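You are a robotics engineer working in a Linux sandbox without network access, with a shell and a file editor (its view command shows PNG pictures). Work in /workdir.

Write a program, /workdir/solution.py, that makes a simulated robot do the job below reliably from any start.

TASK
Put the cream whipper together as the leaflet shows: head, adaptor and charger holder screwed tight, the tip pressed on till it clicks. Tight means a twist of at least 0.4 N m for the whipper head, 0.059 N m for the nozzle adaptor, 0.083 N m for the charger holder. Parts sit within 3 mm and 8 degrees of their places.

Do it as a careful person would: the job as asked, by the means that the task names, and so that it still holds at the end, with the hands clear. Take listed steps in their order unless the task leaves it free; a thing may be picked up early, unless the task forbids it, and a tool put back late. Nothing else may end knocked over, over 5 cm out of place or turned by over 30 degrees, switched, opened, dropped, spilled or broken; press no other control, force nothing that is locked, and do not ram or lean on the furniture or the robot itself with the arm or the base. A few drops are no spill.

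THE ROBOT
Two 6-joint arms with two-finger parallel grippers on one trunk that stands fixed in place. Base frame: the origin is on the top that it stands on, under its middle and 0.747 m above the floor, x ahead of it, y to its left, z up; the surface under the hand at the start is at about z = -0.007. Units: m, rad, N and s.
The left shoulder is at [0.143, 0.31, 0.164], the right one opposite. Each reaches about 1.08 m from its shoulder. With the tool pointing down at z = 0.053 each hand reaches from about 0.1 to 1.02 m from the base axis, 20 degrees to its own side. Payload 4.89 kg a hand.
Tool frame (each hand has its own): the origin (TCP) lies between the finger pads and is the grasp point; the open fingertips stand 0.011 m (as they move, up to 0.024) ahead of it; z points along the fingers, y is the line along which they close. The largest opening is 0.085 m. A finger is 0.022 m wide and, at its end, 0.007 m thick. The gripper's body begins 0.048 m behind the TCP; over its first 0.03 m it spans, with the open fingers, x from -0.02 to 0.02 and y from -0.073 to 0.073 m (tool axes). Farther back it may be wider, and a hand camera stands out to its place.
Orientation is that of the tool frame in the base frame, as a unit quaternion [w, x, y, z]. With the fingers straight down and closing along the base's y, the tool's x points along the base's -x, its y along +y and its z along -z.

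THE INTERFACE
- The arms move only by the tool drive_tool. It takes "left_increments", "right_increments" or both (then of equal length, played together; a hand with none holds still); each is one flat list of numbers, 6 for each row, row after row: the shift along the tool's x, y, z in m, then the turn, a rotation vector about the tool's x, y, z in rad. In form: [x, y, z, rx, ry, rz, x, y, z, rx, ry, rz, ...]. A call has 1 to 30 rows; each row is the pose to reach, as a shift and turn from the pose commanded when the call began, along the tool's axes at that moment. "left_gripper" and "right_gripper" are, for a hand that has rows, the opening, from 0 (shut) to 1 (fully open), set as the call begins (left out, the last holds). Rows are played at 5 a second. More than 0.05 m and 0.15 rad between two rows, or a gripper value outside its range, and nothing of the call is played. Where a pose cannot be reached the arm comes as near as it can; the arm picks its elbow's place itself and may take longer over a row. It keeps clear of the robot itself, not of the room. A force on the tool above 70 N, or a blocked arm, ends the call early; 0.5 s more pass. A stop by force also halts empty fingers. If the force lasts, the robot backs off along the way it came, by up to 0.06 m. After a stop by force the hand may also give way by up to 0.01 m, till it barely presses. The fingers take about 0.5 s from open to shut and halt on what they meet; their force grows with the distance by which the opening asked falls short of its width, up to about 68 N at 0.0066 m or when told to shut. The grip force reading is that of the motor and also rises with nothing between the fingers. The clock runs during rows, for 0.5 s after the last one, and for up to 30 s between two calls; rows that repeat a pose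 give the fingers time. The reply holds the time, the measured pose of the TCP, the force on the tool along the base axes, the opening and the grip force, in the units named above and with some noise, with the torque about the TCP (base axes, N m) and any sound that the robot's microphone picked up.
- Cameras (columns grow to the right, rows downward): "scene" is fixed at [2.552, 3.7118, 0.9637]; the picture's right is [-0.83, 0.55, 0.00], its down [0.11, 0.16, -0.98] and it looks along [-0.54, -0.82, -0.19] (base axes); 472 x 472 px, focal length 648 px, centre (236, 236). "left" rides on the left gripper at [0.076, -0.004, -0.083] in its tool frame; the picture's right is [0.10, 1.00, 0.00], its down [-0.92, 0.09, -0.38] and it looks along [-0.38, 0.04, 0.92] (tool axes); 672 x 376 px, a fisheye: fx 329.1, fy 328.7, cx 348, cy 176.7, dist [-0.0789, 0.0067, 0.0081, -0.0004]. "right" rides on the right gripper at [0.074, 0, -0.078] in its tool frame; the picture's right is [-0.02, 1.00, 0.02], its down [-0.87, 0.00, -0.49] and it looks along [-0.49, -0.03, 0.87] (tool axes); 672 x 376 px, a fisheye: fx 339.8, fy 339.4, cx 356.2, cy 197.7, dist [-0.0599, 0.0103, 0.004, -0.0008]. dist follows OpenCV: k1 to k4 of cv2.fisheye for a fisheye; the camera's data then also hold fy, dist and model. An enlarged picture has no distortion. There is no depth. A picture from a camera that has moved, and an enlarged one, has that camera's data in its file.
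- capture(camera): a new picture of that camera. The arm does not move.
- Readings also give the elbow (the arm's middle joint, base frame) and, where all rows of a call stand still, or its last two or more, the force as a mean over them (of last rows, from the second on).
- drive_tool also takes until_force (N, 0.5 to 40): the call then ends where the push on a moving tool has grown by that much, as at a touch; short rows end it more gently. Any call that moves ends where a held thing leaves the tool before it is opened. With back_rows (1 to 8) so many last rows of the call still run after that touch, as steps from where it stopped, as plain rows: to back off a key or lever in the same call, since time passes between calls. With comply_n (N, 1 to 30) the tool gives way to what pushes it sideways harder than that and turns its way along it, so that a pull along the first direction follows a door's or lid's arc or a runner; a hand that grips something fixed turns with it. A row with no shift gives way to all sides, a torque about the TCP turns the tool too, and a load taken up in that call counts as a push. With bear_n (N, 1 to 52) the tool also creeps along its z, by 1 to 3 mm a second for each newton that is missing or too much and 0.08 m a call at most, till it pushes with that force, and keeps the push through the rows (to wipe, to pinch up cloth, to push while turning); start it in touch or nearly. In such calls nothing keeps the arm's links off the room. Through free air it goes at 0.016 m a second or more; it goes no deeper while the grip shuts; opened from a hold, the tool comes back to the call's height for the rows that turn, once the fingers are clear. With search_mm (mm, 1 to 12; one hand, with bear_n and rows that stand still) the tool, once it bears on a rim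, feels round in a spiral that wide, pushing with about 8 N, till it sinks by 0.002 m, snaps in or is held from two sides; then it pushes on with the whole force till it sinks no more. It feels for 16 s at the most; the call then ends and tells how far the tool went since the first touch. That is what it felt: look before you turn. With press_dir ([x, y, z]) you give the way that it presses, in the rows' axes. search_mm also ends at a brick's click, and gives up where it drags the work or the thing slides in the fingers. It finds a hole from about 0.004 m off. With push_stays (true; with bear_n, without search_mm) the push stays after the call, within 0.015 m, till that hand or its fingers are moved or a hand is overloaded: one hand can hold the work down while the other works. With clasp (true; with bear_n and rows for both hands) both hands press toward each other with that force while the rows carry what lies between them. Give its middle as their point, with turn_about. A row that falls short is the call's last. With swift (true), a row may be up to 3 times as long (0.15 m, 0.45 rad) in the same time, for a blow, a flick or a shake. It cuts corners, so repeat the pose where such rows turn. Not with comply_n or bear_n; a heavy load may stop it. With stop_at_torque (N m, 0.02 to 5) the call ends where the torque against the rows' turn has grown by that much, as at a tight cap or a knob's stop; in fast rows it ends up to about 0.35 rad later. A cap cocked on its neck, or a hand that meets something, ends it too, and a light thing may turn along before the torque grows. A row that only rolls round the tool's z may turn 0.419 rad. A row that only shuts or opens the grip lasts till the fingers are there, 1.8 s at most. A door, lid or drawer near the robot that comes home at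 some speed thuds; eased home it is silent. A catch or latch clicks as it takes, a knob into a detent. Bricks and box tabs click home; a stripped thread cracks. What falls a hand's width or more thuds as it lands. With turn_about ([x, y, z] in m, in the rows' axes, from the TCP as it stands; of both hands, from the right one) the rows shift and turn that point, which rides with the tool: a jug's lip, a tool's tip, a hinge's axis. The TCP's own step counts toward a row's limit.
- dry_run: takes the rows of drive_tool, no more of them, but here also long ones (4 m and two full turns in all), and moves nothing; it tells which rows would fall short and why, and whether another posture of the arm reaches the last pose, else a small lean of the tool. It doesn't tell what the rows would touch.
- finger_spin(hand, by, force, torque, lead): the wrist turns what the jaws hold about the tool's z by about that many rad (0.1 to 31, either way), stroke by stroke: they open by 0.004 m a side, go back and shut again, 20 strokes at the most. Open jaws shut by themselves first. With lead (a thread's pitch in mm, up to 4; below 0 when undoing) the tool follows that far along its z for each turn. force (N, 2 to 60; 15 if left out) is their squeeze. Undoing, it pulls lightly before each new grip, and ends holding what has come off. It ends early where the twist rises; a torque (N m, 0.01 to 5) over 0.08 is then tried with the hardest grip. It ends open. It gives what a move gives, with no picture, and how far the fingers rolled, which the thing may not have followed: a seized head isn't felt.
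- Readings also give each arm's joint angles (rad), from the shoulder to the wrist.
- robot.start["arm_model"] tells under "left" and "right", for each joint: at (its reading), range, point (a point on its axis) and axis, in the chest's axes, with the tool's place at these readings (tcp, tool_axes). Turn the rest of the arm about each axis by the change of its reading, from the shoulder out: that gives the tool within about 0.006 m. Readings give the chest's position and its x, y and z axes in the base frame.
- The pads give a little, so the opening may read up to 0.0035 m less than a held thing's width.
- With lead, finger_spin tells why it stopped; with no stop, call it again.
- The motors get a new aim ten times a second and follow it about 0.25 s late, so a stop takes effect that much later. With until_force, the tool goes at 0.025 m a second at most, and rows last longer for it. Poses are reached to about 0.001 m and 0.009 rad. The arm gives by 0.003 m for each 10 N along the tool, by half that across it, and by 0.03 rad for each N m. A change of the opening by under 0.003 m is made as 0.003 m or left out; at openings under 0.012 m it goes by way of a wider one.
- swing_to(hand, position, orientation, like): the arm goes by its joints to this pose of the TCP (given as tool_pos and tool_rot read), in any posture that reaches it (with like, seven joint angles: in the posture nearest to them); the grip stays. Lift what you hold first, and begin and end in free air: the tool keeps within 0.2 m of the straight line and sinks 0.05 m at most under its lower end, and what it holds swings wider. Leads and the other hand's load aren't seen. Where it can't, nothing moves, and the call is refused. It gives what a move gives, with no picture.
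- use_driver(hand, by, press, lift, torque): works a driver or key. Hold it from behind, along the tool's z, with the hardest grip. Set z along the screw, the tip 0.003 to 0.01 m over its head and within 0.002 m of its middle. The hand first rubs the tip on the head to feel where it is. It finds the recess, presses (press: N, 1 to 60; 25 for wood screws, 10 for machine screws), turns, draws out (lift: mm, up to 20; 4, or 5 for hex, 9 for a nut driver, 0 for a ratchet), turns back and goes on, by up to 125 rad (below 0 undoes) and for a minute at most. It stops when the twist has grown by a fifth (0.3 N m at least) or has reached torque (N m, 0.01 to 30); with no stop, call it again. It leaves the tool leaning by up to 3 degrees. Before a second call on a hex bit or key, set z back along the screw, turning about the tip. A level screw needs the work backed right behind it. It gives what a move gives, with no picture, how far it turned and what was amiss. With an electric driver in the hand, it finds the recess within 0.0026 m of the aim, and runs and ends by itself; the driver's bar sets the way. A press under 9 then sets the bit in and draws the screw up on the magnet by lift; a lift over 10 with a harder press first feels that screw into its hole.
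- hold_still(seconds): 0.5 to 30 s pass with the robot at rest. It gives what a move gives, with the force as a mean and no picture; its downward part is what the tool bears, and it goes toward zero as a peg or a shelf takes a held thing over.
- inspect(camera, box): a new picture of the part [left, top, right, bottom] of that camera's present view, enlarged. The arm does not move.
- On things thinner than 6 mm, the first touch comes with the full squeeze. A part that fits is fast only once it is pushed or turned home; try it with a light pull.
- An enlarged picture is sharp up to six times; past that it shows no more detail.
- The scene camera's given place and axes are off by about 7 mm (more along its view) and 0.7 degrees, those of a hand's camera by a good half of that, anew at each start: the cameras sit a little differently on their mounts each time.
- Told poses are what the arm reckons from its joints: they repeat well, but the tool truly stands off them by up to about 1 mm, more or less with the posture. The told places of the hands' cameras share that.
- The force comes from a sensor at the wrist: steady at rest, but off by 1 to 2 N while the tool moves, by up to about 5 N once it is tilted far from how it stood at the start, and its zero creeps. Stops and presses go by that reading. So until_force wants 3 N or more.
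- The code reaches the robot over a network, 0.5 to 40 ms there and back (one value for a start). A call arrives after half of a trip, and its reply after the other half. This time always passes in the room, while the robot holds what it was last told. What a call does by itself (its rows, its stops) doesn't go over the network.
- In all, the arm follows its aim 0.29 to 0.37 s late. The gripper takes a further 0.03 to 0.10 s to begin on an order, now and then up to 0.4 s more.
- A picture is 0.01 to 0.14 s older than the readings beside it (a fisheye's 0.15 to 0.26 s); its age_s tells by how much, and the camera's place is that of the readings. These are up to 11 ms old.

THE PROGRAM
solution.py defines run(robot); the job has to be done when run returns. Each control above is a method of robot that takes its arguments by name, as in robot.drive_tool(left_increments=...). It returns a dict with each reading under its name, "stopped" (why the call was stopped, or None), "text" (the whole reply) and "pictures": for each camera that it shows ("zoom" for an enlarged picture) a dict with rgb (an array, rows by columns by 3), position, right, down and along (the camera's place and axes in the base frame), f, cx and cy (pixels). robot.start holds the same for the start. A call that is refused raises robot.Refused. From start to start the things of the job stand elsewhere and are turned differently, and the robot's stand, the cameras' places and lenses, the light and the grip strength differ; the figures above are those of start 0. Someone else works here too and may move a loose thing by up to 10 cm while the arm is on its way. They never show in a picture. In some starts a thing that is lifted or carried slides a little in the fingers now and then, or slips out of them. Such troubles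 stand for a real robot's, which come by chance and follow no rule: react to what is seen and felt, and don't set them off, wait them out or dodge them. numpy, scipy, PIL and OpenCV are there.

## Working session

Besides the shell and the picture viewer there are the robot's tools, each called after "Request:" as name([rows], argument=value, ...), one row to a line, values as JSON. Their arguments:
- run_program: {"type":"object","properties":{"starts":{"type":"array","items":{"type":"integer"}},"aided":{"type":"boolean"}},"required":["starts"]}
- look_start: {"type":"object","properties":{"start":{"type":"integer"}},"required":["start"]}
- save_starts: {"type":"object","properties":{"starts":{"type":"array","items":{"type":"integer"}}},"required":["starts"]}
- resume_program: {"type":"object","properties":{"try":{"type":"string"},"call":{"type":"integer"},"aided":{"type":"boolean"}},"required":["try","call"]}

Start 0 reads:
time_s: 0.0
left_tool_pos: [0.4007, 0.5086, 0.3189]
left_tool_rot: [0.0, -0.001, 1.0, 0.0]
left_force: [0.0, 0.0, 0.0]
left_ft_torque: [0.0, 0.0, 0.0]
left_grip_width: 0.0852
left_finger_force: 0.0
left_joint angles: [-0.646, -0.401, 0.0, 1.958, 1.555, 1.571, -0.644]
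left_elbow: [-0.0692, 0.314, 0.5549]
right_tool_pos: [0.3836, 0.0633, 0.3142]
right_tool_rot: [-0.001, 0.0, 1.0, 0.001]
right_force: [0.0, 0.0, 0.0]
right_ft_torque: [0.0, 0.0, 0.0]
right_grip_width: 0.0852
right_finger_force: 0.1
right_joint angles: [0.747, 0.176, 0.0, 1.461, 1.637, 1.569, 0.747]
right_elbow: [0.1103, -0.3641, 0.5821]
chest position: [0.0003, -0.0001, 0.164]
chest axes: [[1.0, 0.0, 0.0], [0.0, 1.0, 0.0], [0.0, 0.0, 1.0]]
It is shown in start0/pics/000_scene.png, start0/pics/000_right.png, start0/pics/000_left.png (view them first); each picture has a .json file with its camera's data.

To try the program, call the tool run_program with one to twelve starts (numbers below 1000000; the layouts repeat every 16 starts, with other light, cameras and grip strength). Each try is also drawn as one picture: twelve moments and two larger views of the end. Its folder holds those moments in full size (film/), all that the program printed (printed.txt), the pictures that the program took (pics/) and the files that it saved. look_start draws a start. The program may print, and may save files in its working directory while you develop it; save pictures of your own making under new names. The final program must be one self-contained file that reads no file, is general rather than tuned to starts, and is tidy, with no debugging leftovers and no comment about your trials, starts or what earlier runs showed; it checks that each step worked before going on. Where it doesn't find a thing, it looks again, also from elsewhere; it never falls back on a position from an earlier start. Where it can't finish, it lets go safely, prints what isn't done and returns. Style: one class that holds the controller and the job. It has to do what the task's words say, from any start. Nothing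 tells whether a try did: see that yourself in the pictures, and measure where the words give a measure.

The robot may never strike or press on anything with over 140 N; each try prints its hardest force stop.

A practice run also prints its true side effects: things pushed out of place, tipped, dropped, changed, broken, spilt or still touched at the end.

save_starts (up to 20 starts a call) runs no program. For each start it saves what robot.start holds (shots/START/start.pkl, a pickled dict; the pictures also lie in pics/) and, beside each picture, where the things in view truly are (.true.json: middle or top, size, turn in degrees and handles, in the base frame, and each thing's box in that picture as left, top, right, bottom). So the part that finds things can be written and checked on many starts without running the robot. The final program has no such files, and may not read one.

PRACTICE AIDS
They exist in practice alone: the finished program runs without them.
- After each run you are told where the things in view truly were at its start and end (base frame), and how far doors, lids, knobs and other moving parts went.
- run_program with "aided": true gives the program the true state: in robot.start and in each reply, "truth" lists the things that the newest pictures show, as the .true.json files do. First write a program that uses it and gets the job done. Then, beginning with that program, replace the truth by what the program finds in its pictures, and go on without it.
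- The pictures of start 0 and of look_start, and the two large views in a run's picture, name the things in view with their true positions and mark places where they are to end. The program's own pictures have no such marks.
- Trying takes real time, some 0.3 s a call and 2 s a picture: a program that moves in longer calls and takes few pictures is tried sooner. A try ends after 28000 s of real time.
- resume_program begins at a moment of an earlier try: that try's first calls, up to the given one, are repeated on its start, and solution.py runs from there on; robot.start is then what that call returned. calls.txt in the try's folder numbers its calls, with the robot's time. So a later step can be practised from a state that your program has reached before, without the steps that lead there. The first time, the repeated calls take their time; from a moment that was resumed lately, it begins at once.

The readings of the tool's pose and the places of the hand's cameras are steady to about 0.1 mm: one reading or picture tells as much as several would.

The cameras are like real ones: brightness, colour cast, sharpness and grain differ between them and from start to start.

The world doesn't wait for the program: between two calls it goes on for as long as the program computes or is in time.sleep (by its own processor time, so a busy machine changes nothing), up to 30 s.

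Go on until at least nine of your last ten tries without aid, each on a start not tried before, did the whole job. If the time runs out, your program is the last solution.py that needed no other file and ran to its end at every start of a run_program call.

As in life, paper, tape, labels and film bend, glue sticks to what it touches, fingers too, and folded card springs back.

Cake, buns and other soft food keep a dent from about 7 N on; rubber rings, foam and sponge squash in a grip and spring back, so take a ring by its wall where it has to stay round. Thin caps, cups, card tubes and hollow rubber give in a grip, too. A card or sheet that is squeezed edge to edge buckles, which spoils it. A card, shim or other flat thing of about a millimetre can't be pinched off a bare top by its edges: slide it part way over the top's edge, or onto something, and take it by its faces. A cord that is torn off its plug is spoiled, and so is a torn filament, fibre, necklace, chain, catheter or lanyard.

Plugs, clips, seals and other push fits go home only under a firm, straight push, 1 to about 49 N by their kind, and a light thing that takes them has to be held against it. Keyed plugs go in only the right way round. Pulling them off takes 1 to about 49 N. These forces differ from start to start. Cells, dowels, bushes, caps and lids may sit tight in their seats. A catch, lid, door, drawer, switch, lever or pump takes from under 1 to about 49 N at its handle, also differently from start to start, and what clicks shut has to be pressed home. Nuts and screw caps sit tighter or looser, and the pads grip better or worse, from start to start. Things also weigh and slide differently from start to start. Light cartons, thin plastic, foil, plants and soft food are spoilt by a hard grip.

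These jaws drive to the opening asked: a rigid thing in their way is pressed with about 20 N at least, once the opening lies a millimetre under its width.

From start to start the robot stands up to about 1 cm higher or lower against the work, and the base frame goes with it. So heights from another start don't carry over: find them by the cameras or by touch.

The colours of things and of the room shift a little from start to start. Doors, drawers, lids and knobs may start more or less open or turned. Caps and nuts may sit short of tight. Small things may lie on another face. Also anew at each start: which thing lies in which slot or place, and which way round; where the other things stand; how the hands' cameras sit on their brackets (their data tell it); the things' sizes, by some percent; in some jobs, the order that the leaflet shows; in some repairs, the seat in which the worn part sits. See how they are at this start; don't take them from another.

```bash
cd /workdir && ls -laR . | head -50 && cat start0/pics/*.json; nproc; free -g; python3 -V
```

```text
.:
total 16
drwxr-xr-x  4 agent agent 4096 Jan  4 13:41 .
drwxr-xr-x 22 root  root  4096 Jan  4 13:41 ..
drwxr-xr-x  2 agent agent 4096 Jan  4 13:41 pics
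drwxr-xr-x  3 agent agent 4096 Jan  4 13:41 start0

./pics:
total 8
drwxr-xr-x 2 agent agent 4096 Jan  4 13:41 .
drwxr-xr-x 4 agent agent 4096 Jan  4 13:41 ..

./start0:
total 12
drwxr-xr-x 3 agent agent 4096 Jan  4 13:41 .
drwxr-xr-x 4 agent agent 4096 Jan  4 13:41 ..
drwxr-xr-x 2 agent agent 4096 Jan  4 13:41 pics

./start0/pics:
total 1060
drwxr-xr-x 2 agent agent   4096 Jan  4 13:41 .
drwxr-xr-x 3 agent agent   4096 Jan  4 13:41 ..
-rw-r--r-- 1 agent agent    275 Jan  1  1970 000_left.json
-rw-r--r-- 1 agent agent 342367 Jan  1  1970 000_left.png
-rw-r--r-- 1 agent agent    274 Jan  1  1970 000_right.json
-rw-r--r-- 1 agent agent 385030 Jan  1  1970 000_right.png
-rw-r--r-- 1 agent agent    195 Jan  1  1970 000_scene.json
-rw-r--r-- 1 agent agent 331654 Jan  1  1970 000_scene.png
{"position": [0.3241, 0.5048, 0.4014], "right": [-0.0972, 0.9953, -0.0022], "down": [0.918, 0.0905, 0.3861], "along": [0.3845, 0.0355, -0.9224], "f": 329.1, "cx": 348.0, "cy": 176.7, "fy": 328.7, "dist": [-0.0789, 0.0067, 0.0081, -0.0004], "model": "fisheye", "age_s": 0.239}{"position": [0.3084, 0.0622, 0.393], "right": [0.0169, 0.9997, -0.0211], "down": [0.872, -0.0044, 0.4894], "along": [0.4891, -0.0266, -0.8718], "f": 339.8, "cx": 356.2, "cy": 197.7, "fy": 339.4, "dist": [-0.0599, 0.0103, 0.004, -0.0008], "model": "fisheye", "age_s": 0.256}{"position": [2.552, 3.7118, 0.9637], "right": [-0.832, 0.5548, 0.0], "down": [0.1071, 0.1606, -0.9812], "along": [-0.5443, -0.8164, -0.193], "f": 648.4, "cx": 236.0, "cy": 236.0, "age_s": 0.073}2
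               total        used        free      shared  buff/cache   available
Mem:               3           0           3           0           0           3
Swap:              0           0           0
Python 3.13.15
```

View /workdir/start0/pics/000_scene.png

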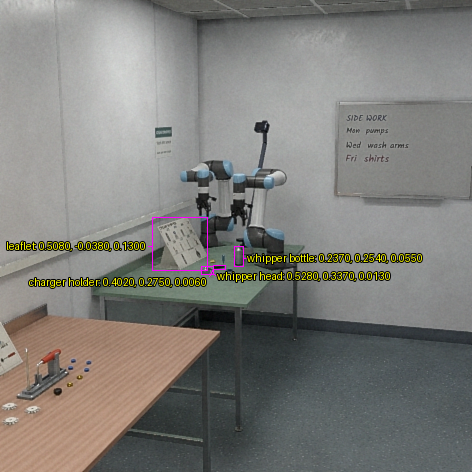

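View /workdir/start0/pics/000_right.png

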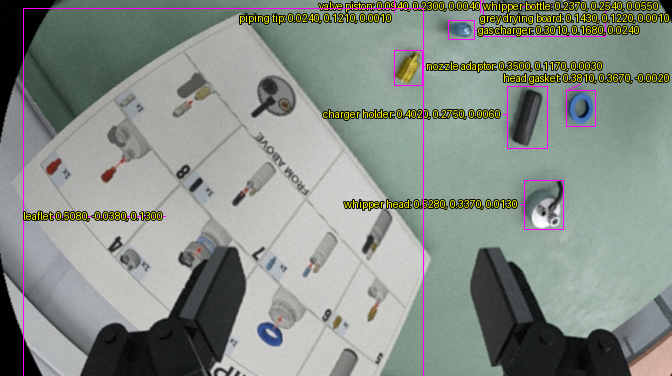

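View /workdir/start0/pics/000_left.png

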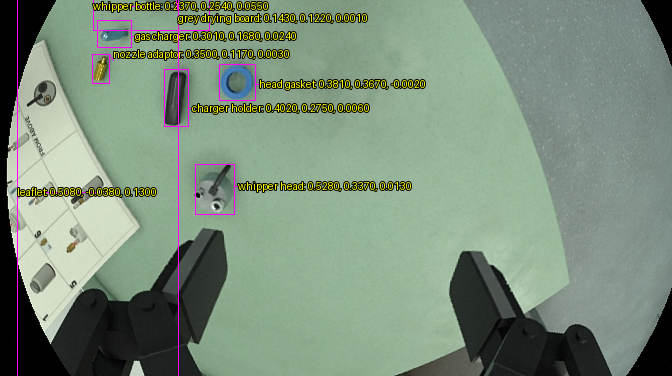

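Request:
save_starts(starts=[0,1,2,3,4,5,6,7,8,9,10,11,12,13,14,15])

```text
shots/0: start.pkl, pics/000_scene.true.json, pics/000_right.true.json, pics/000_left.true.json
shots/1: start.pkl, pics/000_scene.true.json, pics/000_right.true.json, pics/000_left.true.json
shots/2: start.pkl, pics/000_scene.true.json, pics/000_right.true.json, pics/000_left.true.json
shots/3: start.pkl, pics/000_scene.true.json, pics/000_right.true.json, pics/000_left.true.json
shots/4: start.pkl, pics/000_scene.true.json, pics/000_right.true.json, pics/000_left.true.json
shots/5: start.pkl, pics/000_scene.true.json, pics/000_right.true.json, pics/000_left.true.json
shots/6: start.pkl, pics/000_scene.true.json, pics/000_right.true.json, pics/000_left.true.json
shots/7: start.pkl, pics/000_scene.true.json, pics/000_right.true.json, pics/000_left.true.json
shots/8: start.pkl, pics/000_scene.true.json, pics/000_right.true.json, pics/000_left.true.json
shots/9: start.pkl, pics/000_scene.true.json, pics/000_right.true.json, pics/000_left.true.json
shots/10: start.pkl, pics/000_scene.true.json, pics/000_right.true.json, pics/000_left.true.json
shots/11: start.pkl, pics/000_scene.true.json, pics/000_right.true.json, pics/000_left.true.json
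shots/12: start.pkl, pics/000_scene.true.json, pics/000_right.true.json, pics/000_left.true.json
shots/13: start.pkl, pics/000_scene.true.json, pics/000_right.true.json, pics/000_left.true.json
shots/14: start.pkl, pics/000_scene.true.json, pics/000_right.true.json, pics/000_left.true.json
shots/15: start.pkl, pics/000_scene.true.json, pics/000_right.true.json, pics/000_left.true.json
```

```bash
cd /workdir && for f in shots/0/pics/*.true.json; do echo $f; python3 -c "
import json,sys
d=json.load(open('$f'))
if isinstance(d,dict):
    for k,v in d.items():
        if isinstance(v,list):
            print(k)
            for x in v: print('  ',x)
        else: print(k,v)
else:
    for x in d: print(x)
"; done; python3 -c "
import pickle
d=pickle.load(open('shots/0/start.pkl','rb'))
for k,v in d.items():
    if k!='pictures': print(k,v)
    else: print({c:list(p) for c,p in v.items()})
"; pip list 2>/dev/null; which gcc g++ cc
```

```text
shots/0/pics/000_left.true.json
time_s 0.0
things
   {'name': 'whipper bottle', 'centre': [0.237, 0.254, 0.055], 'size': [0.058, 0.058, 0.123], 'yaw': 110.0, 'tilt': 0, 'foot_top_z': [-0.007, 0.117], 'box': [93, -72, 209, 30]}
   {'name': 'head gasket', 'centre': [0.381, 0.367, -0.002], 'size': [0.044, 0.044, 0.009], 'yaw': 44.0, 'tilt': 0, 'foot_top_z': [-0.007, 0.003], 'box': [219, 64, 255, 100]}
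   {'name': 'valve piston', 'centre': [0.094, 0.23, 0.004], 'size': [0.012, 0.012, 0.022], 'yaw': -58.0, 'tilt': 0, 'foot_top_z': [-0.007, 0.015]}
   {'name': 'gas charger', 'centre': [0.301, 0.168, 0.024], 'size': [0.017, 0.017, 0.061], 'yaw': -29.0, 'tilt': 0, 'foot_top_z': [-0.007, 0.055], 'box': [97, 20, 131, 47]}
   {'name': 'whipper head', 'centre': [0.528, 0.337, 0.013], 'size': [0.055, 0.079, 0.04], 'yaw': 60.0, 'tilt': 0, 'foot_top_z': [-0.007, 0.033], 'box': [195, 164, 234, 214]}
   {'name': 'nozzle adaptor', 'centre': [0.35, 0.117, 0.003], 'size': [0.019, 0.019, 0.038], 'yaw': -27.0, 'tilt': 90, 'foot_top_z': [-0.007, 0.013], 'box': [92, 54, 109, 83]}
   {'name': 'charger holder', 'centre': [0.402, 0.275, 0.006], 'size': [0.025, 0.025, 0.072], 'yaw': -10.0, 'tilt': 90, 'foot_top_z': [-0.007, 0.018], 'box': [164, 69, 188, 126]}
   {'name': 'piping tip', 'centre': [0.024, 0.121, 0.001], 'size': [0.016, 0.016, 0.04], 'yaw': -152.0, 'tilt': 89, 'foot_top_z': [-0.007, 0.009]}
   {'name': 'leaflet', 'centre': [0.508, -0.038, 0.13], 'size': [0.432, 0.198, 0.273], 'yaw': -145.0, 'tilt': 0, 'foot_top_z': [-0.007, 0.266], 'box': [17, -11, 178, 401]}
   {'name': 'grey drying board', 'centre': [0.143, 0.122, 0.001], 'size': [0.142, 0.057, 0.015], 'yaw': -111.0, 'tilt': 0, 'foot_top_z': [-0.007, 0.009], 'box': [69, -102, 174, -10]}
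shots/0/pics/000_right.true.json
time_s 0.0
things
   {'name': 'whipper bottle', 'centre': [0.237, 0.254, 0.055], 'size': [0.058, 0.058, 0.123], 'yaw': 110.0, 'tilt': 0, 'foot_top_z': [-0.007, 0.117], 'box': [483, -62, 605, 36]}
   {'name': 'head gasket', 'centre': [0.381, 0.367, -0.002], 'size': [0.044, 0.044, 0.009], 'yaw': 44.0, 'tilt': 0, 'foot_top_z': [-0.007, 0.003], 'box': [566, 90, 595, 126]}
   {'name': 'valve piston', 'centre': [0.094, 0.23, 0.004], 'size': [0.012, 0.012, 0.022], 'yaw': -58.0, 'tilt': 0, 'foot_top_z': [-0.007, 0.015], 'box': [487, -122, 510, -103]}
   {'name': 'gas charger', 'centre': [0.301, 0.168, 0.024], 'size': [0.017, 0.017, 0.061], 'yaw': -29.0, 'tilt': 0, 'foot_top_z': [-0.007, 0.055], 'box': [448, 20, 474, 39]}
   {'name': 'whipper head', 'centre': [0.528, 0.337, 0.013], 'size': [0.055, 0.079, 0.04], 'yaw': 60.0, 'tilt': 0, 'foot_top_z': [-0.007, 0.033], 'box': [524, 180, 563, 229]}
   {'name': 'nozzle adaptor', 'centre': [0.35, 0.117, 0.003], 'size': [0.019, 0.019, 0.038], 'yaw': -27.0, 'tilt': 90, 'foot_top_z': [-0.007, 0.013], 'box': [394, 50, 422, 85]}
   {'name': 'charger holder', 'centre': [0.402, 0.275, 0.006], 'size': [0.025, 0.025, 0.072], 'yaw': -10.0, 'tilt': 90, 'foot_top_z': [-0.007, 0.018], 'box': [507, 86, 547, 148]}
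   {'name': 'piping tip', 'centre': [0.024, 0.121, 0.001], 'size': [0.016, 0.016, 0.04], 'yaw': -152.0, 'tilt': 89, 'foot_top_z': [-0.007, 0.009], 'box': [398, -165, 420, -151]}
   {'name': 'leaflet', 'centre': [0.508, -0.038, 0.13], 'size': [0.432, 0.198, 0.273], 'yaw': -145.0, 'tilt': 0, 'foot_top_z': [-0.007, 0.266], 'box': [23, 8, 423, 419]}
   {'name': 'grey drying board', 'centre': [0.143, 0.122, 0.001], 'size': [0.142, 0.057, 0.015], 'yaw': -111.0, 'tilt': 0, 'foot_top_z': [-0.007, 0.009], 'box': [343, -131, 491, -45]}
shots/0/pics/000_scene.true.json
time_s 0.0
things
   {'name': 'whipper bottle', 'centre': [0.237, 0.254, 0.055], 'size': [0.058, 0.058, 0.123], 'yaw': 110.0, 'tilt': 0, 'foot_top_z': [-0.007, 0.117], 'box': [234, 246, 243, 266]}
   {'name': 'head gasket', 'centre': [0.381, 0.367, -0.002], 'size': [0.044, 0.044, 0.009], 'yaw': 44.0, 'tilt': 0, 'foot_top_z': [-0.007, 0.003]}
   {'name': 'valve piston', 'centre': [0.094, 0.23, 0.004], 'size': [0.012, 0.012, 0.022], 'yaw': -58.0, 'tilt': 0, 'foot_top_z': [-0.007, 0.015]}
   {'name': 'gas charger', 'centre': [0.301, 0.168, 0.024], 'size': [0.017, 0.017, 0.061], 'yaw': -29.0, 'tilt': 0, 'foot_top_z': [-0.007, 0.055]}
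   {'name': 'whipper head', 'centre': [0.528, 0.337, 0.013], 'size': [0.055, 0.079, 0.04], 'yaw': 60.0, 'tilt': 0, 'foot_top_z': [-0.007, 0.033], 'box': [201, 266, 213, 274]}
   {'name': 'nozzle adaptor', 'centre': [0.35, 0.117, 0.003], 'size': [0.019, 0.019, 0.038], 'yaw': -27.0, 'tilt': 90, 'foot_top_z': [-0.007, 0.013]}
   {'name': 'charger holder', 'centre': [0.402, 0.275, 0.006], 'size': [0.025, 0.025, 0.072], 'yaw': -10.0, 'tilt': 90, 'foot_top_z': [-0.007, 0.018], 'box': [213, 265, 225, 269]}
   {'name': 'piping tip', 'centre': [0.024, 0.121, 0.001], 'size': [0.016, 0.016, 0.04], 'yaw': -152.0, 'tilt': 89, 'foot_top_z': [-0.007, 0.009]}
   {'name': 'leaflet', 'centre': [0.508, -0.038, 0.13], 'size': [0.432, 0.198, 0.273], 'yaw': -145.0, 'tilt': 0, 'foot_top_z': [-0.007, 0.266], 'box': [152, 217, 207, 270]}
   {'name': 'grey drying board', 'centre': [0.143, 0.122, 0.001], 'size': [0.142, 0.057, 0.015], 'yaw': -111.0, 'tilt': 0, 'foot_top_z': [-0.007, 0.009]}
stopped None
text time_s: 0.0
left_tool_pos: [0.4007, 0.5086, 0.3189]
left_tool_rot: [0.0, -0.001, 1.0, 0.0]
left_force: [0.0, 0.0, 0.0]
left_ft_torque: [0.0, 0.0, 0.0]
left_grip_width: 0.0852
left_finger_force: 0.0
left_joint angles: [-0.646, -0.401, 0.0, 1.958, 1.555, 1.571, -0.644]
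left_elbow: [-0.0692, 0.314, 0.5549]
right_tool_pos: [0.3836, 0.0633, 0.3142]
right_tool_rot: [-0.001, 0.0, 1.0, 0.001]
right_force: [0.0, 0.0, 0.0]
right_ft_torque: [0.0, 0.0, 0.0]
right_grip_width: 0.0852
right_finger_force: 0.1
right_joint angles: [0.747, 0.176, 0.0, 1.461, 1.637, 1.569, 0.747]
right_elbow: [0.1103, -0.3641, 0.5821]
chest position: [0.0003, -0.0001, 0.164]
chest axes: [[1.0, 0.0, 0.0], [0.0, 1.0, 0.0], [0.0, 0.0, 1.0]]
time_s 0.0
left_tool_pos [0.4007, 0.5086, 0.3189]
left_tool_rot [0.0, -0.001, 1.0, 0.0]
left_force [0.0, 0.0, 0.0]
left_ft_torque [0.0, 0.0, 0.0]
left_grip_width 0.0852
left_finger_force 0.0
left_joint angles [-0.646, -0.401, 0.0, 1.958, 1.555, 1.571, -0.644]
left_elbow [-0.0692, 0.314, 0.5549]
right_tool_pos [0.3836, 0.0633, 0.3142]
right_tool_rot [-0.001, 0.0, 1.0, 0.001]
right_force [0.0, 0.0, 0.0]
right_ft_torque [0.0, 0.0, 0.0]
right_grip_width 0.0852
right_finger_force 0.1
right_joint angles [0.747, 0.176, 0.0, 1.461, 1.637, 1.569, 0.747]
right_elbow [0.1103, -0.3641, 0.5821]
chest position [0.0003, -0.0001, 0.164]
chest axes [[1.0, 0.0, 0.0], [0.0, 1.0, 0.0], [0.0, 0.0, 1.0]]
{'scene': ['position', 'right', 'down', 'along', 'f', 'cx', 'cy', 'age_s', 'rgb'], 'right': ['position', 'right', 'down', 'along', 'f', 'cx', 'cy', 'fy', 'dist', 'model', 'age_s', 'rgb'], 'left': ['position', 'right', 'down', 'along', 'f', 'cx', 'cy', 'fy', 'dist', 'model', 'age_s', 'rgb']}
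arm_model {'left': {'at': [-0.64507, -0.40177, 0.0, 1.95756, 1.55544, 1.57045, -0.64368], 'range': [[-2.96706, 2.96706], [-1.65806, 1.95477], [0.0, 0.0], [0.03491, 2.86234], [-1.15192, 4.76475], [-2.96706, 2.96706], [-3.05433, 3.05433]], 'point': [[0.06, 0.42, 0.0], [0.143, 0.3097, 0.0], [0.143, 0.3097, 0.0], [-0.0686, 0.3145, 0.3912], [0.2446, 0.5502, 0.3971], [0.321, 0.4487, 0.3971], [0.4009, 0.5088, 0.297]], 'axis': [[0.0, 0.0, -1.0], [-0.6013, 0.799, 0.0], [0.0, 0.0, 0.0], [-0.6013, 0.799, 0.0], [0.6013, -0.799, 0.0], [0.799, 0.6013, -0.0004], [0.0001, 0.0005, 1.0]], 'slides': [False, False, False, False, False, False, False], 'tcp': [0.4009, 0.5087, 0.155], 'tool_axes': [[-1.0, -0.0014, 0.0001], [-0.0014, 1.0, -0.0005], [-0.0001, -0.0005, -1.0]]}, 'right': {'at': [0.74735, 0.17628, 0.0, 1.46119, 1.63782, 1.56853, 0.747], 'range': [[-2.96706, 2.96706], [-1.65806, 1.95477], [0.0, 0.0], [0.03491, 2.86234], [-1.15192, 4.76475], [-2.96706, 2.96706], [-3.05433, 3.05433]], 'point': [[0.06, -0.42, 0.0], [-0.0338, -0.3188, 0.0], [-0.0338, -0.3188, 0.0], [0.1099, -0.3642, 0.4185], [0.3968, -0.0984, 0.3924], [0.3104, -0.0052, 0.3924], [0.3836, 0.063, 0.2924]], 'axis': [[0.0, 0.0, 1.0], [-0.6797, 0.7335, 0.0], [0.0, 0.0, 0.0], [-0.6797, 0.7335, 0.0], [0.6797, -0.7335, 0.0], [-0.7335, -0.6797, -0.0003], [-0.0013, 0.0019, -1.0]], 'slides': [False, False, False, False, False, False, False], 'tcp': [0.3835, 0.0632, 0.1503], 'tool_axes': [[-1.0, -0.0004, 0.0013], [-0.0004, 1.0, 0.0019], [-0.0013, 0.0019, -1.0]]}}which: no gcc in (/usr/local/sbin:/usr/local/bin:/usr/sbin:/usr/bin:/sbin:/bin)
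which: no g++ in (/usr/local/sbin:/usr/local/bin:/usr/sbin:/usr/bin:/sbin:/bin)
which: no cc in (/usr/local/sbin:/usr/local/bin:/usr/sbin:/usr/bin:/sbin:/bin)
```

```bash
cd /workdir && python3 -c "
import json,pickle,glob
for s in range(16):
    d=pickle.load(open(f'shots/{s}/start.pkl','rb'))
    print('=====',s,d['left_tool_pos'],d['right_tool_pos'],d['left_tool_rot'],d['right_tool_rot'], d['pictures']['scene']['position'])
    seen={}
    for f in glob.glob(f'shots/{s}/pics/*.true.json'):
        for t in json.load(open(f))['things']: seen[t['name']]=t
    for n,t in seen.items(): print('  %-18s'%n,t['centre'],t['size'],t['yaw'],t['tilt'],t['foot_top_z'],{k:v for k,v in t.items() if k not in ('name','centre','size','yaw','tilt','foot_top_z','box')})
"; python3 -c "
import numpy,scipy,cv2,PIL; print(numpy.__version__,scipy.__version__,cv2.__version__,PIL.__version__)
import pkgutil; print([m.name for m in pkgutil.iter_modules() if 'site-packages' in str(m.module_finder)])"
```

```text
===== 0 [0.4007, 0.5086, 0.3189] [0.3836, 0.0633, 0.3142] [0.0, -0.001, 1.0, 0.0] [-0.001, 0.0, 1.0, 0.001] [2.552  3.7118 0.9637]
  whipper bottle     [0.237, 0.254, 0.055] [0.058, 0.058, 0.123] 110.0 0 [-0.007, 0.117] {}
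  head gasket        [0.381, 0.367, -0.002] [0.044, 0.044, 0.009] 44.0 0 [-0.007, 0.003] {}
  valve piston       [0.094, 0.23, 0.004] [0.012, 0.012, 0.022] -58.0 0 [-0.007, 0.015] {}
  gas charger        [0.301, 0.168, 0.024] [0.017, 0.017, 0.061] -29.0 0 [-0.007, 0.055] {}
  whipper head       [0.528, 0.337, 0.013] [0.055, 0.079, 0.04] 60.0 0 [-0.007, 0.033] {}
  nozzle adaptor     [0.35, 0.117, 0.003] [0.019, 0.019, 0.038] -27.0 90 [-0.007, 0.013] {}
  charger holder     [0.402, 0.275, 0.006] [0.025, 0.025, 0.072] -10.0 90 [-0.007, 0.018] {}
  piping tip         [0.024, 0.121, 0.001] [0.016, 0.016, 0.04] -152.0 89 [-0.007, 0.009] {}
  leaflet            [0.508, -0.038, 0.13] [0.432, 0.198, 0.273] -145.0 0 [-0.007, 0.266] {}
  grey drying board  [0.143, 0.122, 0.001] [0.142, 0.057, 0.015] -111.0 0 [-0.007, 0.009] {}
===== 1 [0.3682, 0.5325, 0.3775] [0.3884, 0.0043, 0.3691] [0.0, -0.001, 1.0, 0.0] [0.0, 0.0, 1.0, 0.0] [-0.0946  0.0137  0.8369]
  whipper bottle     [0.195, 0.161, 0.063] [0.061, 0.061, 0.131] 116.0 0 [-0.003, 0.129] {}
  head gasket        [0.233, 0.067, 0.002] [0.047, 0.047, 0.01] -128.0 0 [-0.003, 0.007] {}
  valve piston       [0.311, 0.137, 0.009] [0.012, 0.012, 0.023] -35.0 0 [-0.003, 0.021] {}
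  gas charger        [0.202, 0.001, 0.03] [0.018, 0.018, 0.065] 1.0 0 [-0.003, 0.063] {}
  whipper head       [0.356, 0.236, 0.019] [0.059, 0.084, 0.042] 43.0 0 [-0.003, 0.04] {}
  nozzle adaptor     [0.471, 0.062, 0.008] [0.021, 0.021, 0.04] 171.0 90 [-0.003, 0.018] {}
  charger holder     [0.459, 0.143, 0.011] [0.027, 0.027, 0.077] -126.0 90 [-0.003, 0.024] {}
  piping tip         [0.246, -0.069, 0.006] [0.017, 0.017, 0.042] 174.0 89 [-0.003, 0.014] {}
  leaflet            [0.646, 0.035, 0.126] [0.406, 0.186, 0.257] -94.0 0 [-0.003, 0.254] {}
  grey drying board  [0.357, -0.152, 0.005] [0.152, 0.061, 0.016] -72.0 0 [-0.003, 0.013] {}
===== 2 [0.4633, 0.317, 0.3762] [0.5571, -0.0706, 0.3689] [0.0, 0.0, 1.0, 0.0] [0.0, 0.001, 1.0, 0.0] [-0.0996  0.0268  0.8362]
  whipper bottle     [0.174, -0.05, 0.055] [0.057, 0.057, 0.122] 169.0 0 [-0.006, 0.116] {}
  head gasket        [0.218, 0.086, -0.001] [0.044, 0.044, 0.009] 171.0 0 [-0.006, 0.003] {}
  valve piston       [0.472, 0.073, 0.005] [0.011, 0.011, 0.022] -18.0 0 [-0.006, 0.015] {}
  gas charger        [0.291, 0.095, 0.024] [0.017, 0.017, 0.061] -32.0 0 [-0.006, 0.055] {}
  whipper head       [0.392, 0.113, 0.014] [0.055, 0.078, 0.04] -67.0 0 [-0.006, 0.033] {}
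  nozzle adaptor     [0.106, 0.025, 0.003] [0.019, 0.019, 0.038] -166.0 90 [-0.006, 0.013] {}
  charger holder     [0.251, 0.317, 0.006] [0.025, 0.025, 0.072] 2.0 90 [-0.006, 0.019] {}
  piping tip         [0.243, -0.054, 0.002] [0.016, 0.016, 0.04] 50.0 89 [-0.007, 0.01] {}
  leaflet            [0.616, 0.045, 0.135] [0.447, 0.205, 0.282] -85.0 0 [-0.006, 0.276] {}
  grey drying board  [0.341, -0.067, 0.001] [0.141, 0.056, 0.015] -56.0 180 [-0.006, 0.009] {}
===== 3 [0.3852, -0.0484, 0.3473] [0.3591, -0.4315, 0.3156] [0.0, 0.0, 1.0, 0.0] [0.0, 0.0, 1.0, -0.001] [-3.9296  1.1023  1.0714]
  whipper bottle     [0.232, -0.325, 0.061] [0.057, 0.057, 0.123] -85.0 0 [-0.001, 0.122] {}
  head gasket        [0.225, 0.058, 0.004] [0.044, 0.044, 0.009] 64.0 0 [-0.001, 0.009] {}
  valve piston       [0.59, -0.388, 0.01] [0.012, 0.012, 0.022] 132.0 0 [-0.001, 0.021] {}
  gas charger        [0.372, -0.143, 0.03] [0.017, 0.017, 0.061] -156.0 0 [-0.001, 0.06] {}
  whipper head       [0.141, -0.187, 0.019] [0.055, 0.078, 0.04] -71.0 0 [-0.001, 0.039] {}
  nozzle adaptor     [0.327, -0.203, 0.009] [0.019, 0.019, 0.038] -111.0 90 [-0.001, 0.018] {}
  charger holder     [0.236, -0.103, 0.012] [0.025, 0.025, 0.072] -125.0 90 [-0.001, 0.024] {}
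  piping tip         [0.315, -0.3, 0.007] [0.016, 0.016, 0.04] -33.0 89 [-0.001, 0.015] {}
  grey drying board  [0.492, -0.38, 0.027] [0.142, 0.057, 0.015] -53.0 90 [-0.001, 0.056] {}
  leaflet            [0.584, -0.06, 0.136] [0.434, 0.199, 0.274] -51.0 0 [-0.001, 0.273] {}
===== 4 [0.4937, 0.343, 0.3107] [0.5578, -0.0613, 0.3626] [0.0, 0.0, 1.0, 0.0] [0.0, 0.0, 1.0, 0.001] [-0.0925 -0.0029  0.8375]
  whipper bottle     [0.486, 0.048, 0.059] [0.057, 0.057, 0.123] -116.0 0 [-0.002, 0.121] {}
  head gasket        [0.139, -0.089, 0.003] [0.044, 0.044, 0.009] 52.0 0 [-0.002, 0.007] {}
  valve piston       [0.223, -0.036, 0.009] [0.012, 0.012, 0.022] -76.0 0 [-0.002, 0.02] {}
  gas charger        [0.336, 0.076, 0.029] [0.017, 0.017, 0.061] 50.0 0 [-0.002, 0.059] {}
  whipper head       [0.286, 0.154, 0.018] [0.055, 0.078, 0.04] -163.0 0 [-0.002, 0.038] {}
  nozzle adaptor     [0.14, -0.265, 0.008] [0.019, 0.019, 0.038] -116.0 90 [-0.002, 0.017] {}
  charger holder     [0.429, 0.273, 0.01] [0.025, 0.025, 0.072] 47.0 90 [-0.002, 0.023] {}
  piping tip         [0.364, 0.136, 0.006] [0.016, 0.016, 0.04] 10.0 89 [-0.002, 0.014] {}
  leaflet            [0.668, 0.091, 0.128] [0.413, 0.189, 0.261] -86.0 0 [-0.002, 0.259] {}
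===== 5 [0.3882, -0.0106, 0.3588] [0.4923, -0.5835, 0.302] [0.0, 0.0, 1.0, 0.0] [0.0, -0.001, 1.0, 0.0] [-3.8129  0.1306  1.2182]
  whipper bottle     [0.548, -0.268, 0.059] [0.06, 0.06, 0.127] -92.0 0 [-0.004, 0.123] {}
  head gasket        [0.231, -0.352, 0.0] [0.046, 0.046, 0.01] 62.0 0 [-0.004, 0.005] {}
  valve piston       [0.274, -0.379, 0.007] [0.012, 0.012, 0.023] 133.0 0 [-0.004, 0.018] {}
  gas charger        [0.414, -0.123, 0.027] [0.018, 0.018, 0.063] -141.0 0 [-0.004, 0.059] {}
  whipper head       [0.231, -0.148, 0.016] [0.057, 0.081, 0.041] 24.0 0 [-0.004, 0.037] {}
  nozzle adaptor     [0.133, -0.033, 0.006] [0.02, 0.02, 0.039] 37.0 90 [-0.004, 0.016] {}
  charger holder     [0.335, -0.193, 0.008] [0.026, 0.026, 0.074] -178.0 90 [-0.004, 0.021] {}
  piping tip         [0.17, -0.252, 0.004] [0.016, 0.016, 0.041] 17.0 89 [-0.005, 0.012] {}
  leaflet            [0.527, 0.043, 0.132] [0.433, 0.199, 0.274] -32.0 0 [-0.004, 0.269] {}
  grey drying board  [0.451, -0.396, 0.003] [0.147, 0.059, 0.016] -17.0 0 [-0.004, 0.011] {}
===== 6 [0.4662, -0.0912, 0.3216] [0.359, -0.4309, 0.3199] [-0.001, -0.003, 1.0, 0.0] [0.0, 0.0, 1.0, -0.001] [-0.0933 -0.0298  0.8428]
  whipper bottle     [0.199, -0.382, 0.06] [0.061, 0.061, 0.129] 19.0 0 [-0.005, 0.125] {}
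  head gasket        [0.369, -0.323, 0.0] [0.047, 0.047, 0.01] 32.0 0 [-0.005, 0.005] {}
  valve piston       [0.216, -0.235, 0.007] [0.012, 0.012, 0.023] -161.0 0 [-0.005, 0.018] {}
  gas charger        [0.309, -0.434, 0.028] [0.018, 0.018, 0.064] 39.0 0 [-0.005, 0.06] {}
  whipper head       [0.267, -0.066, 0.016] [0.058, 0.083, 0.042] -20.0 0 [-0.005, 0.037] {}
  nozzle adaptor     [0.342, -0.248, 0.006] [0.02, 0.02, 0.04] -34.0 90 [-0.005, 0.016] {}
  charger holder     [0.404, -0.231, 0.009] [0.026, 0.026, 0.076] 143.0 90 [-0.005, 0.022] {}
  piping tip         [0.239, -0.322, 0.004] [0.017, 0.017, 0.042] 95.0 89 [-0.005, 0.012] {}
  leaflet            [0.637, -0.155, 0.119] [0.39, 0.179, 0.246] -65.0 0 [-0.005, 0.242] {}
  grey drying board  [0.521, -0.436, 0.003] [0.149, 0.06, 0.016] -88.0 0 [-0.005, 0.011] {}
===== 7 [0.3846, -0.0523, 0.3857] [0.288, -0.3773, 0.3553] [0.0, 0.0, 1.0, 0.0] [0.001, 0.0, 1.0, 0.0] [-3.1098  1.3138  0.9082]
  whipper bottle     [0.231, -0.258, 0.063] [0.06, 0.06, 0.129] -58.0 0 [-0.001, 0.128] {}
  head gasket        [0.349, -0.381, 0.004] [0.046, 0.046, 0.01] -174.0 0 [-0.001, 0.009] {}
  valve piston       [0.402, -0.291, 0.01] [0.012, 0.012, 0.023] -25.0 0 [-0.001, 0.021] {}
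  gas charger        [0.325, -0.2, 0.031] [0.018, 0.018, 0.064] 157.0 0 [-0.001, 0.063] {}
  whipper head       [0.235, -0.118, 0.019] [0.058, 0.082, 0.042] -47.0 0 [-0.001, 0.04] {}
  nozzle adaptor     [0.417, -0.489, 0.009] [0.02, 0.02, 0.04] -105.0 90 [-0.001, 0.019] {}
  charger holder     [0.106, -0.14, 0.012] [0.026, 0.026, 0.075] 107.0 90 [-0.001, 0.025] {}
  piping tip         [0.374, -0.262, 0.007] [0.017, 0.017, 0.042] -119.0 89 [-0.002, 0.015] {}
  leaflet            [0.537, 0.004, 0.132] [0.424, 0.194, 0.268] -46.0 0 [-0.001, 0.266] {}
  grey drying board  [0.535, -0.372, 0.007] [0.149, 0.06, 0.016] 12.0 0 [-0.001, 0.015] {}
===== 8 [0.4083, 0.5039, 0.3341] [0.5601, 0.0151, 0.3245] [0.0, 0.0, 1.0, 0.0] [0.0, -0.001, 1.0, 0.0] [-0.099   0.0195  0.8344]
  whipper bottle     [0.396, 0.245, 0.061] [0.061, 0.061, 0.13] 3.0 0 [-0.004, 0.126] {}
  head gasket        [0.269, 0.161, 0.001] [0.047, 0.047, 0.01] 62.0 0 [-0.004, 0.006] {}
  valve piston       [0.428, 0.169, 0.008] [0.012, 0.012, 0.023] 143.0 0 [-0.004, 0.019] {}
  gas charger        [0.316, 0.138, 0.028] [0.018, 0.018, 0.065] 84.0 0 [-0.004, 0.061] {}
  whipper head       [0.153, 0.007, 0.017] [0.058, 0.083, 0.042] -73.0 0 [-0.004, 0.038] {}
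  nozzle adaptor     [0.352, 0.158, 0.006] [0.02, 0.02, 0.04] 72.0 90 [-0.004, 0.016] {}
  charger holder     [0.065, 0.104, 0.009] [0.026, 0.026, 0.076] 92.0 90 [-0.004, 0.023] {}
  piping tip         [0.181, 0.204, 0.004] [0.017, 0.017, 0.042] -178.0 89 [-0.004, 0.013] {}
  leaflet            [0.607, 0.249, 0.122] [0.4, 0.183, 0.253] -84.0 0 [-0.004, 0.249] {}
  grey drying board  [0.34, -0.039, 0.004] [0.15, 0.06, 0.016] -133.0 180 [-0.004, 0.012] {}
===== 9 [0.384, -0.0568, 0.2869] [0.3735, -0.5256, 0.3062] [0.0, 0.0, 1.0, 0.0] [0.0, 0.0, 1.0, 0.0] [-0.1041 -0.0366  0.8368]
  whipper bottle     [0.316, -0.28, 0.059] [0.057, 0.057, 0.122] -36.0 0 [-0.003, 0.12] {}
  head gasket        [0.128, -0.074, 0.002] [0.044, 0.044, 0.009] -95.0 0 [-0.003, 0.007] {}
  valve piston       [0.283, -0.209, 0.008] [0.011, 0.011, 0.022] 10.0 0 [-0.003, 0.019] {}
  gas charger        [0.573, -0.316, 0.028] [0.017, 0.017, 0.061] 153.0 0 [-0.003, 0.058] {}
  whipper head       [0.228, -0.192, 0.017] [0.055, 0.078, 0.04] -52.0 0 [-0.003, 0.037] {}
  nozzle adaptor     [0.337, -0.514, 0.007] [0.019, 0.019, 0.038] -84.0 90 [-0.003, 0.017] {}
  charger holder     [0.364, -0.104, 0.01] [0.025, 0.025, 0.072] 106.0 90 [-0.003, 0.022] {}
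  piping tip         [0.269, -0.133, 0.005] [0.016, 0.016, 0.04] 95.0 89 [-0.003, 0.013] {}
  leaflet            [0.499, -0.03, 0.131] [0.424, 0.194, 0.268] -46.0 0 [-0.003, 0.265] {}
  grey drying board  [0.412, -0.471, 0.005] [0.141, 0.056, 0.015] -45.0 0 [-0.003, 0.012] {}
===== 10 [0.4746, -0.0069, 0.3056] [0.1405, -0.7865, 0.337] [-0.001, 0.0, 1.0, 0.0] [0.0, 0.0, 1.0, 0.0] [-2.7454  1.7084  1.1339]
  whipper bottle     [0.318, -0.26, 0.059] [0.059, 0.059, 0.127] -171.0 0 [-0.004, 0.122] {}
  head gasket        [0.12, -0.099, 0.001] [0.046, 0.046, 0.01] -61.0 0 [-0.004, 0.006] {}
  valve piston       [0.31, -0.411, 0.007] [0.012, 0.012, 0.022] 106.0 0 [-0.004, 0.018] {}
  gas charger        [0.405, -0.499, 0.027] [0.018, 0.018, 0.063] -178.0 0 [-0.004, 0.059] {}
  whipper head       [0.161, -0.247, 0.016] [0.056, 0.081, 0.041] 75.0 0 [-0.004, 0.037] {}
  nozzle adaptor     [0.045, -0.147, 0.006] [0.02, 0.02, 0.039] 97.0 90 [-0.004, 0.016] {}
  charger holder     [0.312, -0.11, 0.009] [0.026, 0.026, 0.074] -76.0 90 [-0.004, 0.022] {}
  piping tip         [0.354, -0.495, 0.004] [0.016, 0.016, 0.041] 161.0 89 [-0.004, 0.012] {}
  leaflet            [0.55, -0.105, 0.124] [0.407, 0.186, 0.257] -62.0 0 [-0.004, 0.253] {}
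===== 11 [0.4672, -0.084, 0.3905] [0.3178, -0.7904, 0.3764] [0.0, 0.0, 1.0, 0.0] [-0.001, 0.0, 1.0, 0.001] [-3.4924  0.9484  0.8451]
  whipper bottle     [0.381, -0.519, 0.063] [0.06, 0.06, 0.129] 163.0 0 [-0.001, 0.127] {}
  head gasket        [0.138, -0.193, 0.004] [0.046, 0.046, 0.01] 2.0 0 [-0.001, 0.009] {}
  valve piston       [0.244, -0.372, 0.01] [0.012, 0.012, 0.023] 175.0 0 [-0.001, 0.022] {}
  gas charger        [0.259, -0.31, 0.031] [0.018, 0.018, 0.064] 62.0 0 [-0.001, 0.063] {}
  whipper head       [0.33, -0.274, 0.02] [0.057, 0.082, 0.042] -19.0 0 [-0.001, 0.04] {}
  nozzle adaptor     [0.597, -0.329, 0.009] [0.02, 0.02, 0.04] 172.0 90 [-0.001, 0.019] {}
  charger holder     [0.28, -0.144, 0.012] [0.026, 0.026, 0.075] 22.0 90 [-0.001, 0.025] {}
  piping tip         [0.52, -0.273, 0.007] [0.017, 0.017, 0.042] -26.0 89 [-0.001, 0.016] {}
  leaflet            [0.532, -0.011, 0.125] [0.399, 0.183, 0.252] -52.0 0 [-0.001, 0.251] {}
===== 12 [0.5619, -0.0068, 0.3215] [0.4505, -0.5311, 0.2941] [-0.001, -0.001, 1.0, -0.001] [0.0, 0.0, 1.0, 0.0] [-0.103  -0.0146  0.8306]
  whipper bottle     [0.195, -0.038, 0.054] [0.059, 0.059, 0.125] 43.0 0 [-0.008, 0.117] {}
  head gasket        [0.066, -0.265, -0.004] [0.045, 0.045, 0.01] -152.0 0 [-0.008, 0.001] {}
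  valve piston       [0.294, -0.141, 0.003] [0.012, 0.012, 0.022] -95.0 0 [-0.008, 0.014] {}
  gas charger        [0.135, -0.296, 0.0] [0.017, 0.017, 0.062] 154.0 90 [-0.011, 0.011] {}
  whipper head       [0.231, -0.122, 0.012] [0.056, 0.08, 0.04] 124.0 0 [-0.008, 0.032] {}
  nozzle adaptor     [0.372, -0.181, 0.001] [0.02, 0.02, 0.039] -72.0 90 [-0.008, 0.011] {}
  charger holder     [0.195, -0.212, 0.004] [0.025, 0.025, 0.073] -73.0 90 [-0.008, 0.017] {}
  piping tip         [0.334, -0.202, 0.0] [0.016, 0.016, 0.04] 141.0 89 [-0.009, 0.008] {}
  leaflet            [0.473, 0.029, 0.117] [0.396, 0.181, 0.25] -32.0 0 [-0.008, 0.241] {}
  grey drying board  [0.407, -0.31, -0.001] [0.144, 0.058, 0.015] -57.0 0 [-0.008, 0.007] {}
===== 13 [0.385, -0.0507, 0.3013] [0.3161, -0.7885, 0.3923] [0.0, -0.001, 1.0, 0.0] [0.0, 0.0, 1.0, 0.0] [-0.1027 -0.0491  0.8453]
  whipper bottle     [0.319, -0.37, 0.059] [0.059, 0.059, 0.127] -122.0 0 [-0.004, 0.123] {}
  head gasket        [0.392, -0.142, 0.001] [0.046, 0.046, 0.01] -123.0 0 [-0.004, 0.006] {}
  valve piston       [0.266, -0.394, 0.007] [0.012, 0.012, 0.022] -127.0 0 [-0.004, 0.018] {}
  gas charger        [0.371, -0.28, 0.027] [0.018, 0.018, 0.063] -166.0 0 [-0.004, 0.059] {}
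  whipper head       [0.439, -0.257, 0.016] [0.057, 0.081, 0.041] -125.0 0 [-0.004, 0.037] {}
  nozzle adaptor     [0.266, -0.248, 0.006] [0.02, 0.02, 0.039] 28.0 90 [-0.004, 0.016] {}
  charger holder     [0.212, -0.151, 0.009] [0.026, 0.026, 0.074] 152.0 90 [-0.004, 0.022] {}
  piping tip         [0.342, -0.524, 0.004] [0.016, 0.016, 0.041] -175.0 89 [-0.005, 0.012] {}
  leaflet            [0.49, 0.02, 0.124] [0.407, 0.187, 0.257] -34.0 0 [-0.004, 0.253] {}
===== 14 [0.4742, -0.0234, 0.3856] [0.403, -0.4668, 0.3018] [0.0, 0.0, 1.0, 0.0] [0.0, 0.0, 1.0, 0.0] [-3.5468  1.2962  0.6167]
  whipper bottle     [0.216, -0.394, 0.06] [0.064, 0.064, 0.136] 61.0 0 [-0.008, 0.128] {}
  head gasket        [0.29, -0.233, -0.003] [0.049, 0.049, 0.01] 30.0 0 [-0.008, 0.002] {}
  valve piston       [0.305, -0.288, 0.004] [0.013, 0.013, 0.024] 162.0 0 [-0.008, 0.016] {}
  gas charger        [0.364, -0.353, 0.026] [0.019, 0.019, 0.068] -49.0 0 [-0.008, 0.059] {}
  whipper head       [0.22, -0.007, 0.014] [0.061, 0.087, 0.044] -84.0 0 [-0.008, 0.036] {}
  nozzle adaptor     [0.141, -0.208, 0.002] [0.021, 0.021, 0.042] -158.0 90 [-0.008, 0.013] {}
  charger holder     [0.112, -0.109, 0.005] [0.028, 0.028, 0.08] 123.0 90 [-0.008, 0.019] {}
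  piping tip         [0.052, -0.285, 0.0] [0.018, 0.018, 0.044] 5.0 89 [-0.009, 0.009] {}
  grey drying board  [0.419, -0.336, 0.0] [0.157, 0.063, 0.017] -29.0 0 [-0.008, 0.008] {}
  leaflet            [0.494, -0.139, 0.12] [0.407, 0.187, 0.257] -49.0 0 [-0.008, 0.249] {}
===== 15 [0.5288, 0.187, 0.3642] [0.5229, -0.2036, 0.3044] [0.0, 0.0, 1.0, 0.0] [0.001, 0.001, 1.0, 0.0] [-0.681   3.7676  1.0413]
  whipper bottle     [0.252, -0.029, 0.055] [0.059, 0.059, 0.127] 156.0 0 [-0.008, 0.118] {}
  head gasket        [0.366, 0.275, -0.003] [0.046, 0.046, 0.01] -7.0 0 [-0.008, 0.001] {}
  valve piston       [0.381, -0.22, 0.003] [0.012, 0.012, 0.022] -132.0 0 [-0.008, 0.014] {}
  gas charger        [0.146, -0.111, 0.023] [0.018, 0.018, 0.063] -2.0 0 [-0.008, 0.055] {}
  whipper head       [0.346, 0.087, 0.012] [0.056, 0.081, 0.041] -116.0 0 [-0.008, 0.033] {}
  nozzle adaptor     [0.401, 0.097, 0.002] [0.02, 0.02, 0.039] -77.0 90 [-0.008, 0.012] {}
  charger holder     [0.469, 0.204, 0.005] [0.026, 0.026, 0.074] -172.0 90 [-0.008, 0.017] {}
  piping tip         [0.357, 0.0, 0.0] [0.016, 0.016, 0.041] -20.0 89 [-0.009, 0.008] {}
  leaflet            [0.645, 0.063, 0.119] [0.401, 0.184, 0.254] -104.0 0 [-0.008, 0.245] {}
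  grey drying board  [0.305, -0.178, 0.0] [0.146, 0.058, 0.016] -88.0 0 [-0.008, 0.007] {}
2.3.5 1.16.1 4.12.0 12.3.0
['OpenGL', 'PIL', 'absl', 'etils', 'fsspec', 'glfw', 'importlib_resources', 'mujoco', 'numpy', 'scipy', 'typing_extensions', 'zipp']
```

```bash
cd /workdir && mkdir -p dbg && python3 -c "
import pickle,numpy as np,cv2
for g in range(4):
    rows=[]
    for s in range(g*4,g*4+4):
        d=pickle.load(open(f'shots/{s}/start.pkl','rb'))
        p=d['pictures']
        sc=cv2.resize(p['scene']['rgb'],(376,376))
        rows.append(np.hstack([sc,p['left']['rgb'],p['right']['rgb']]))
    cv2.imwrite(f'dbg/starts{g}.png',np.vstack(rows)[:,:,::-1])
"
```

```text
(no output)
```

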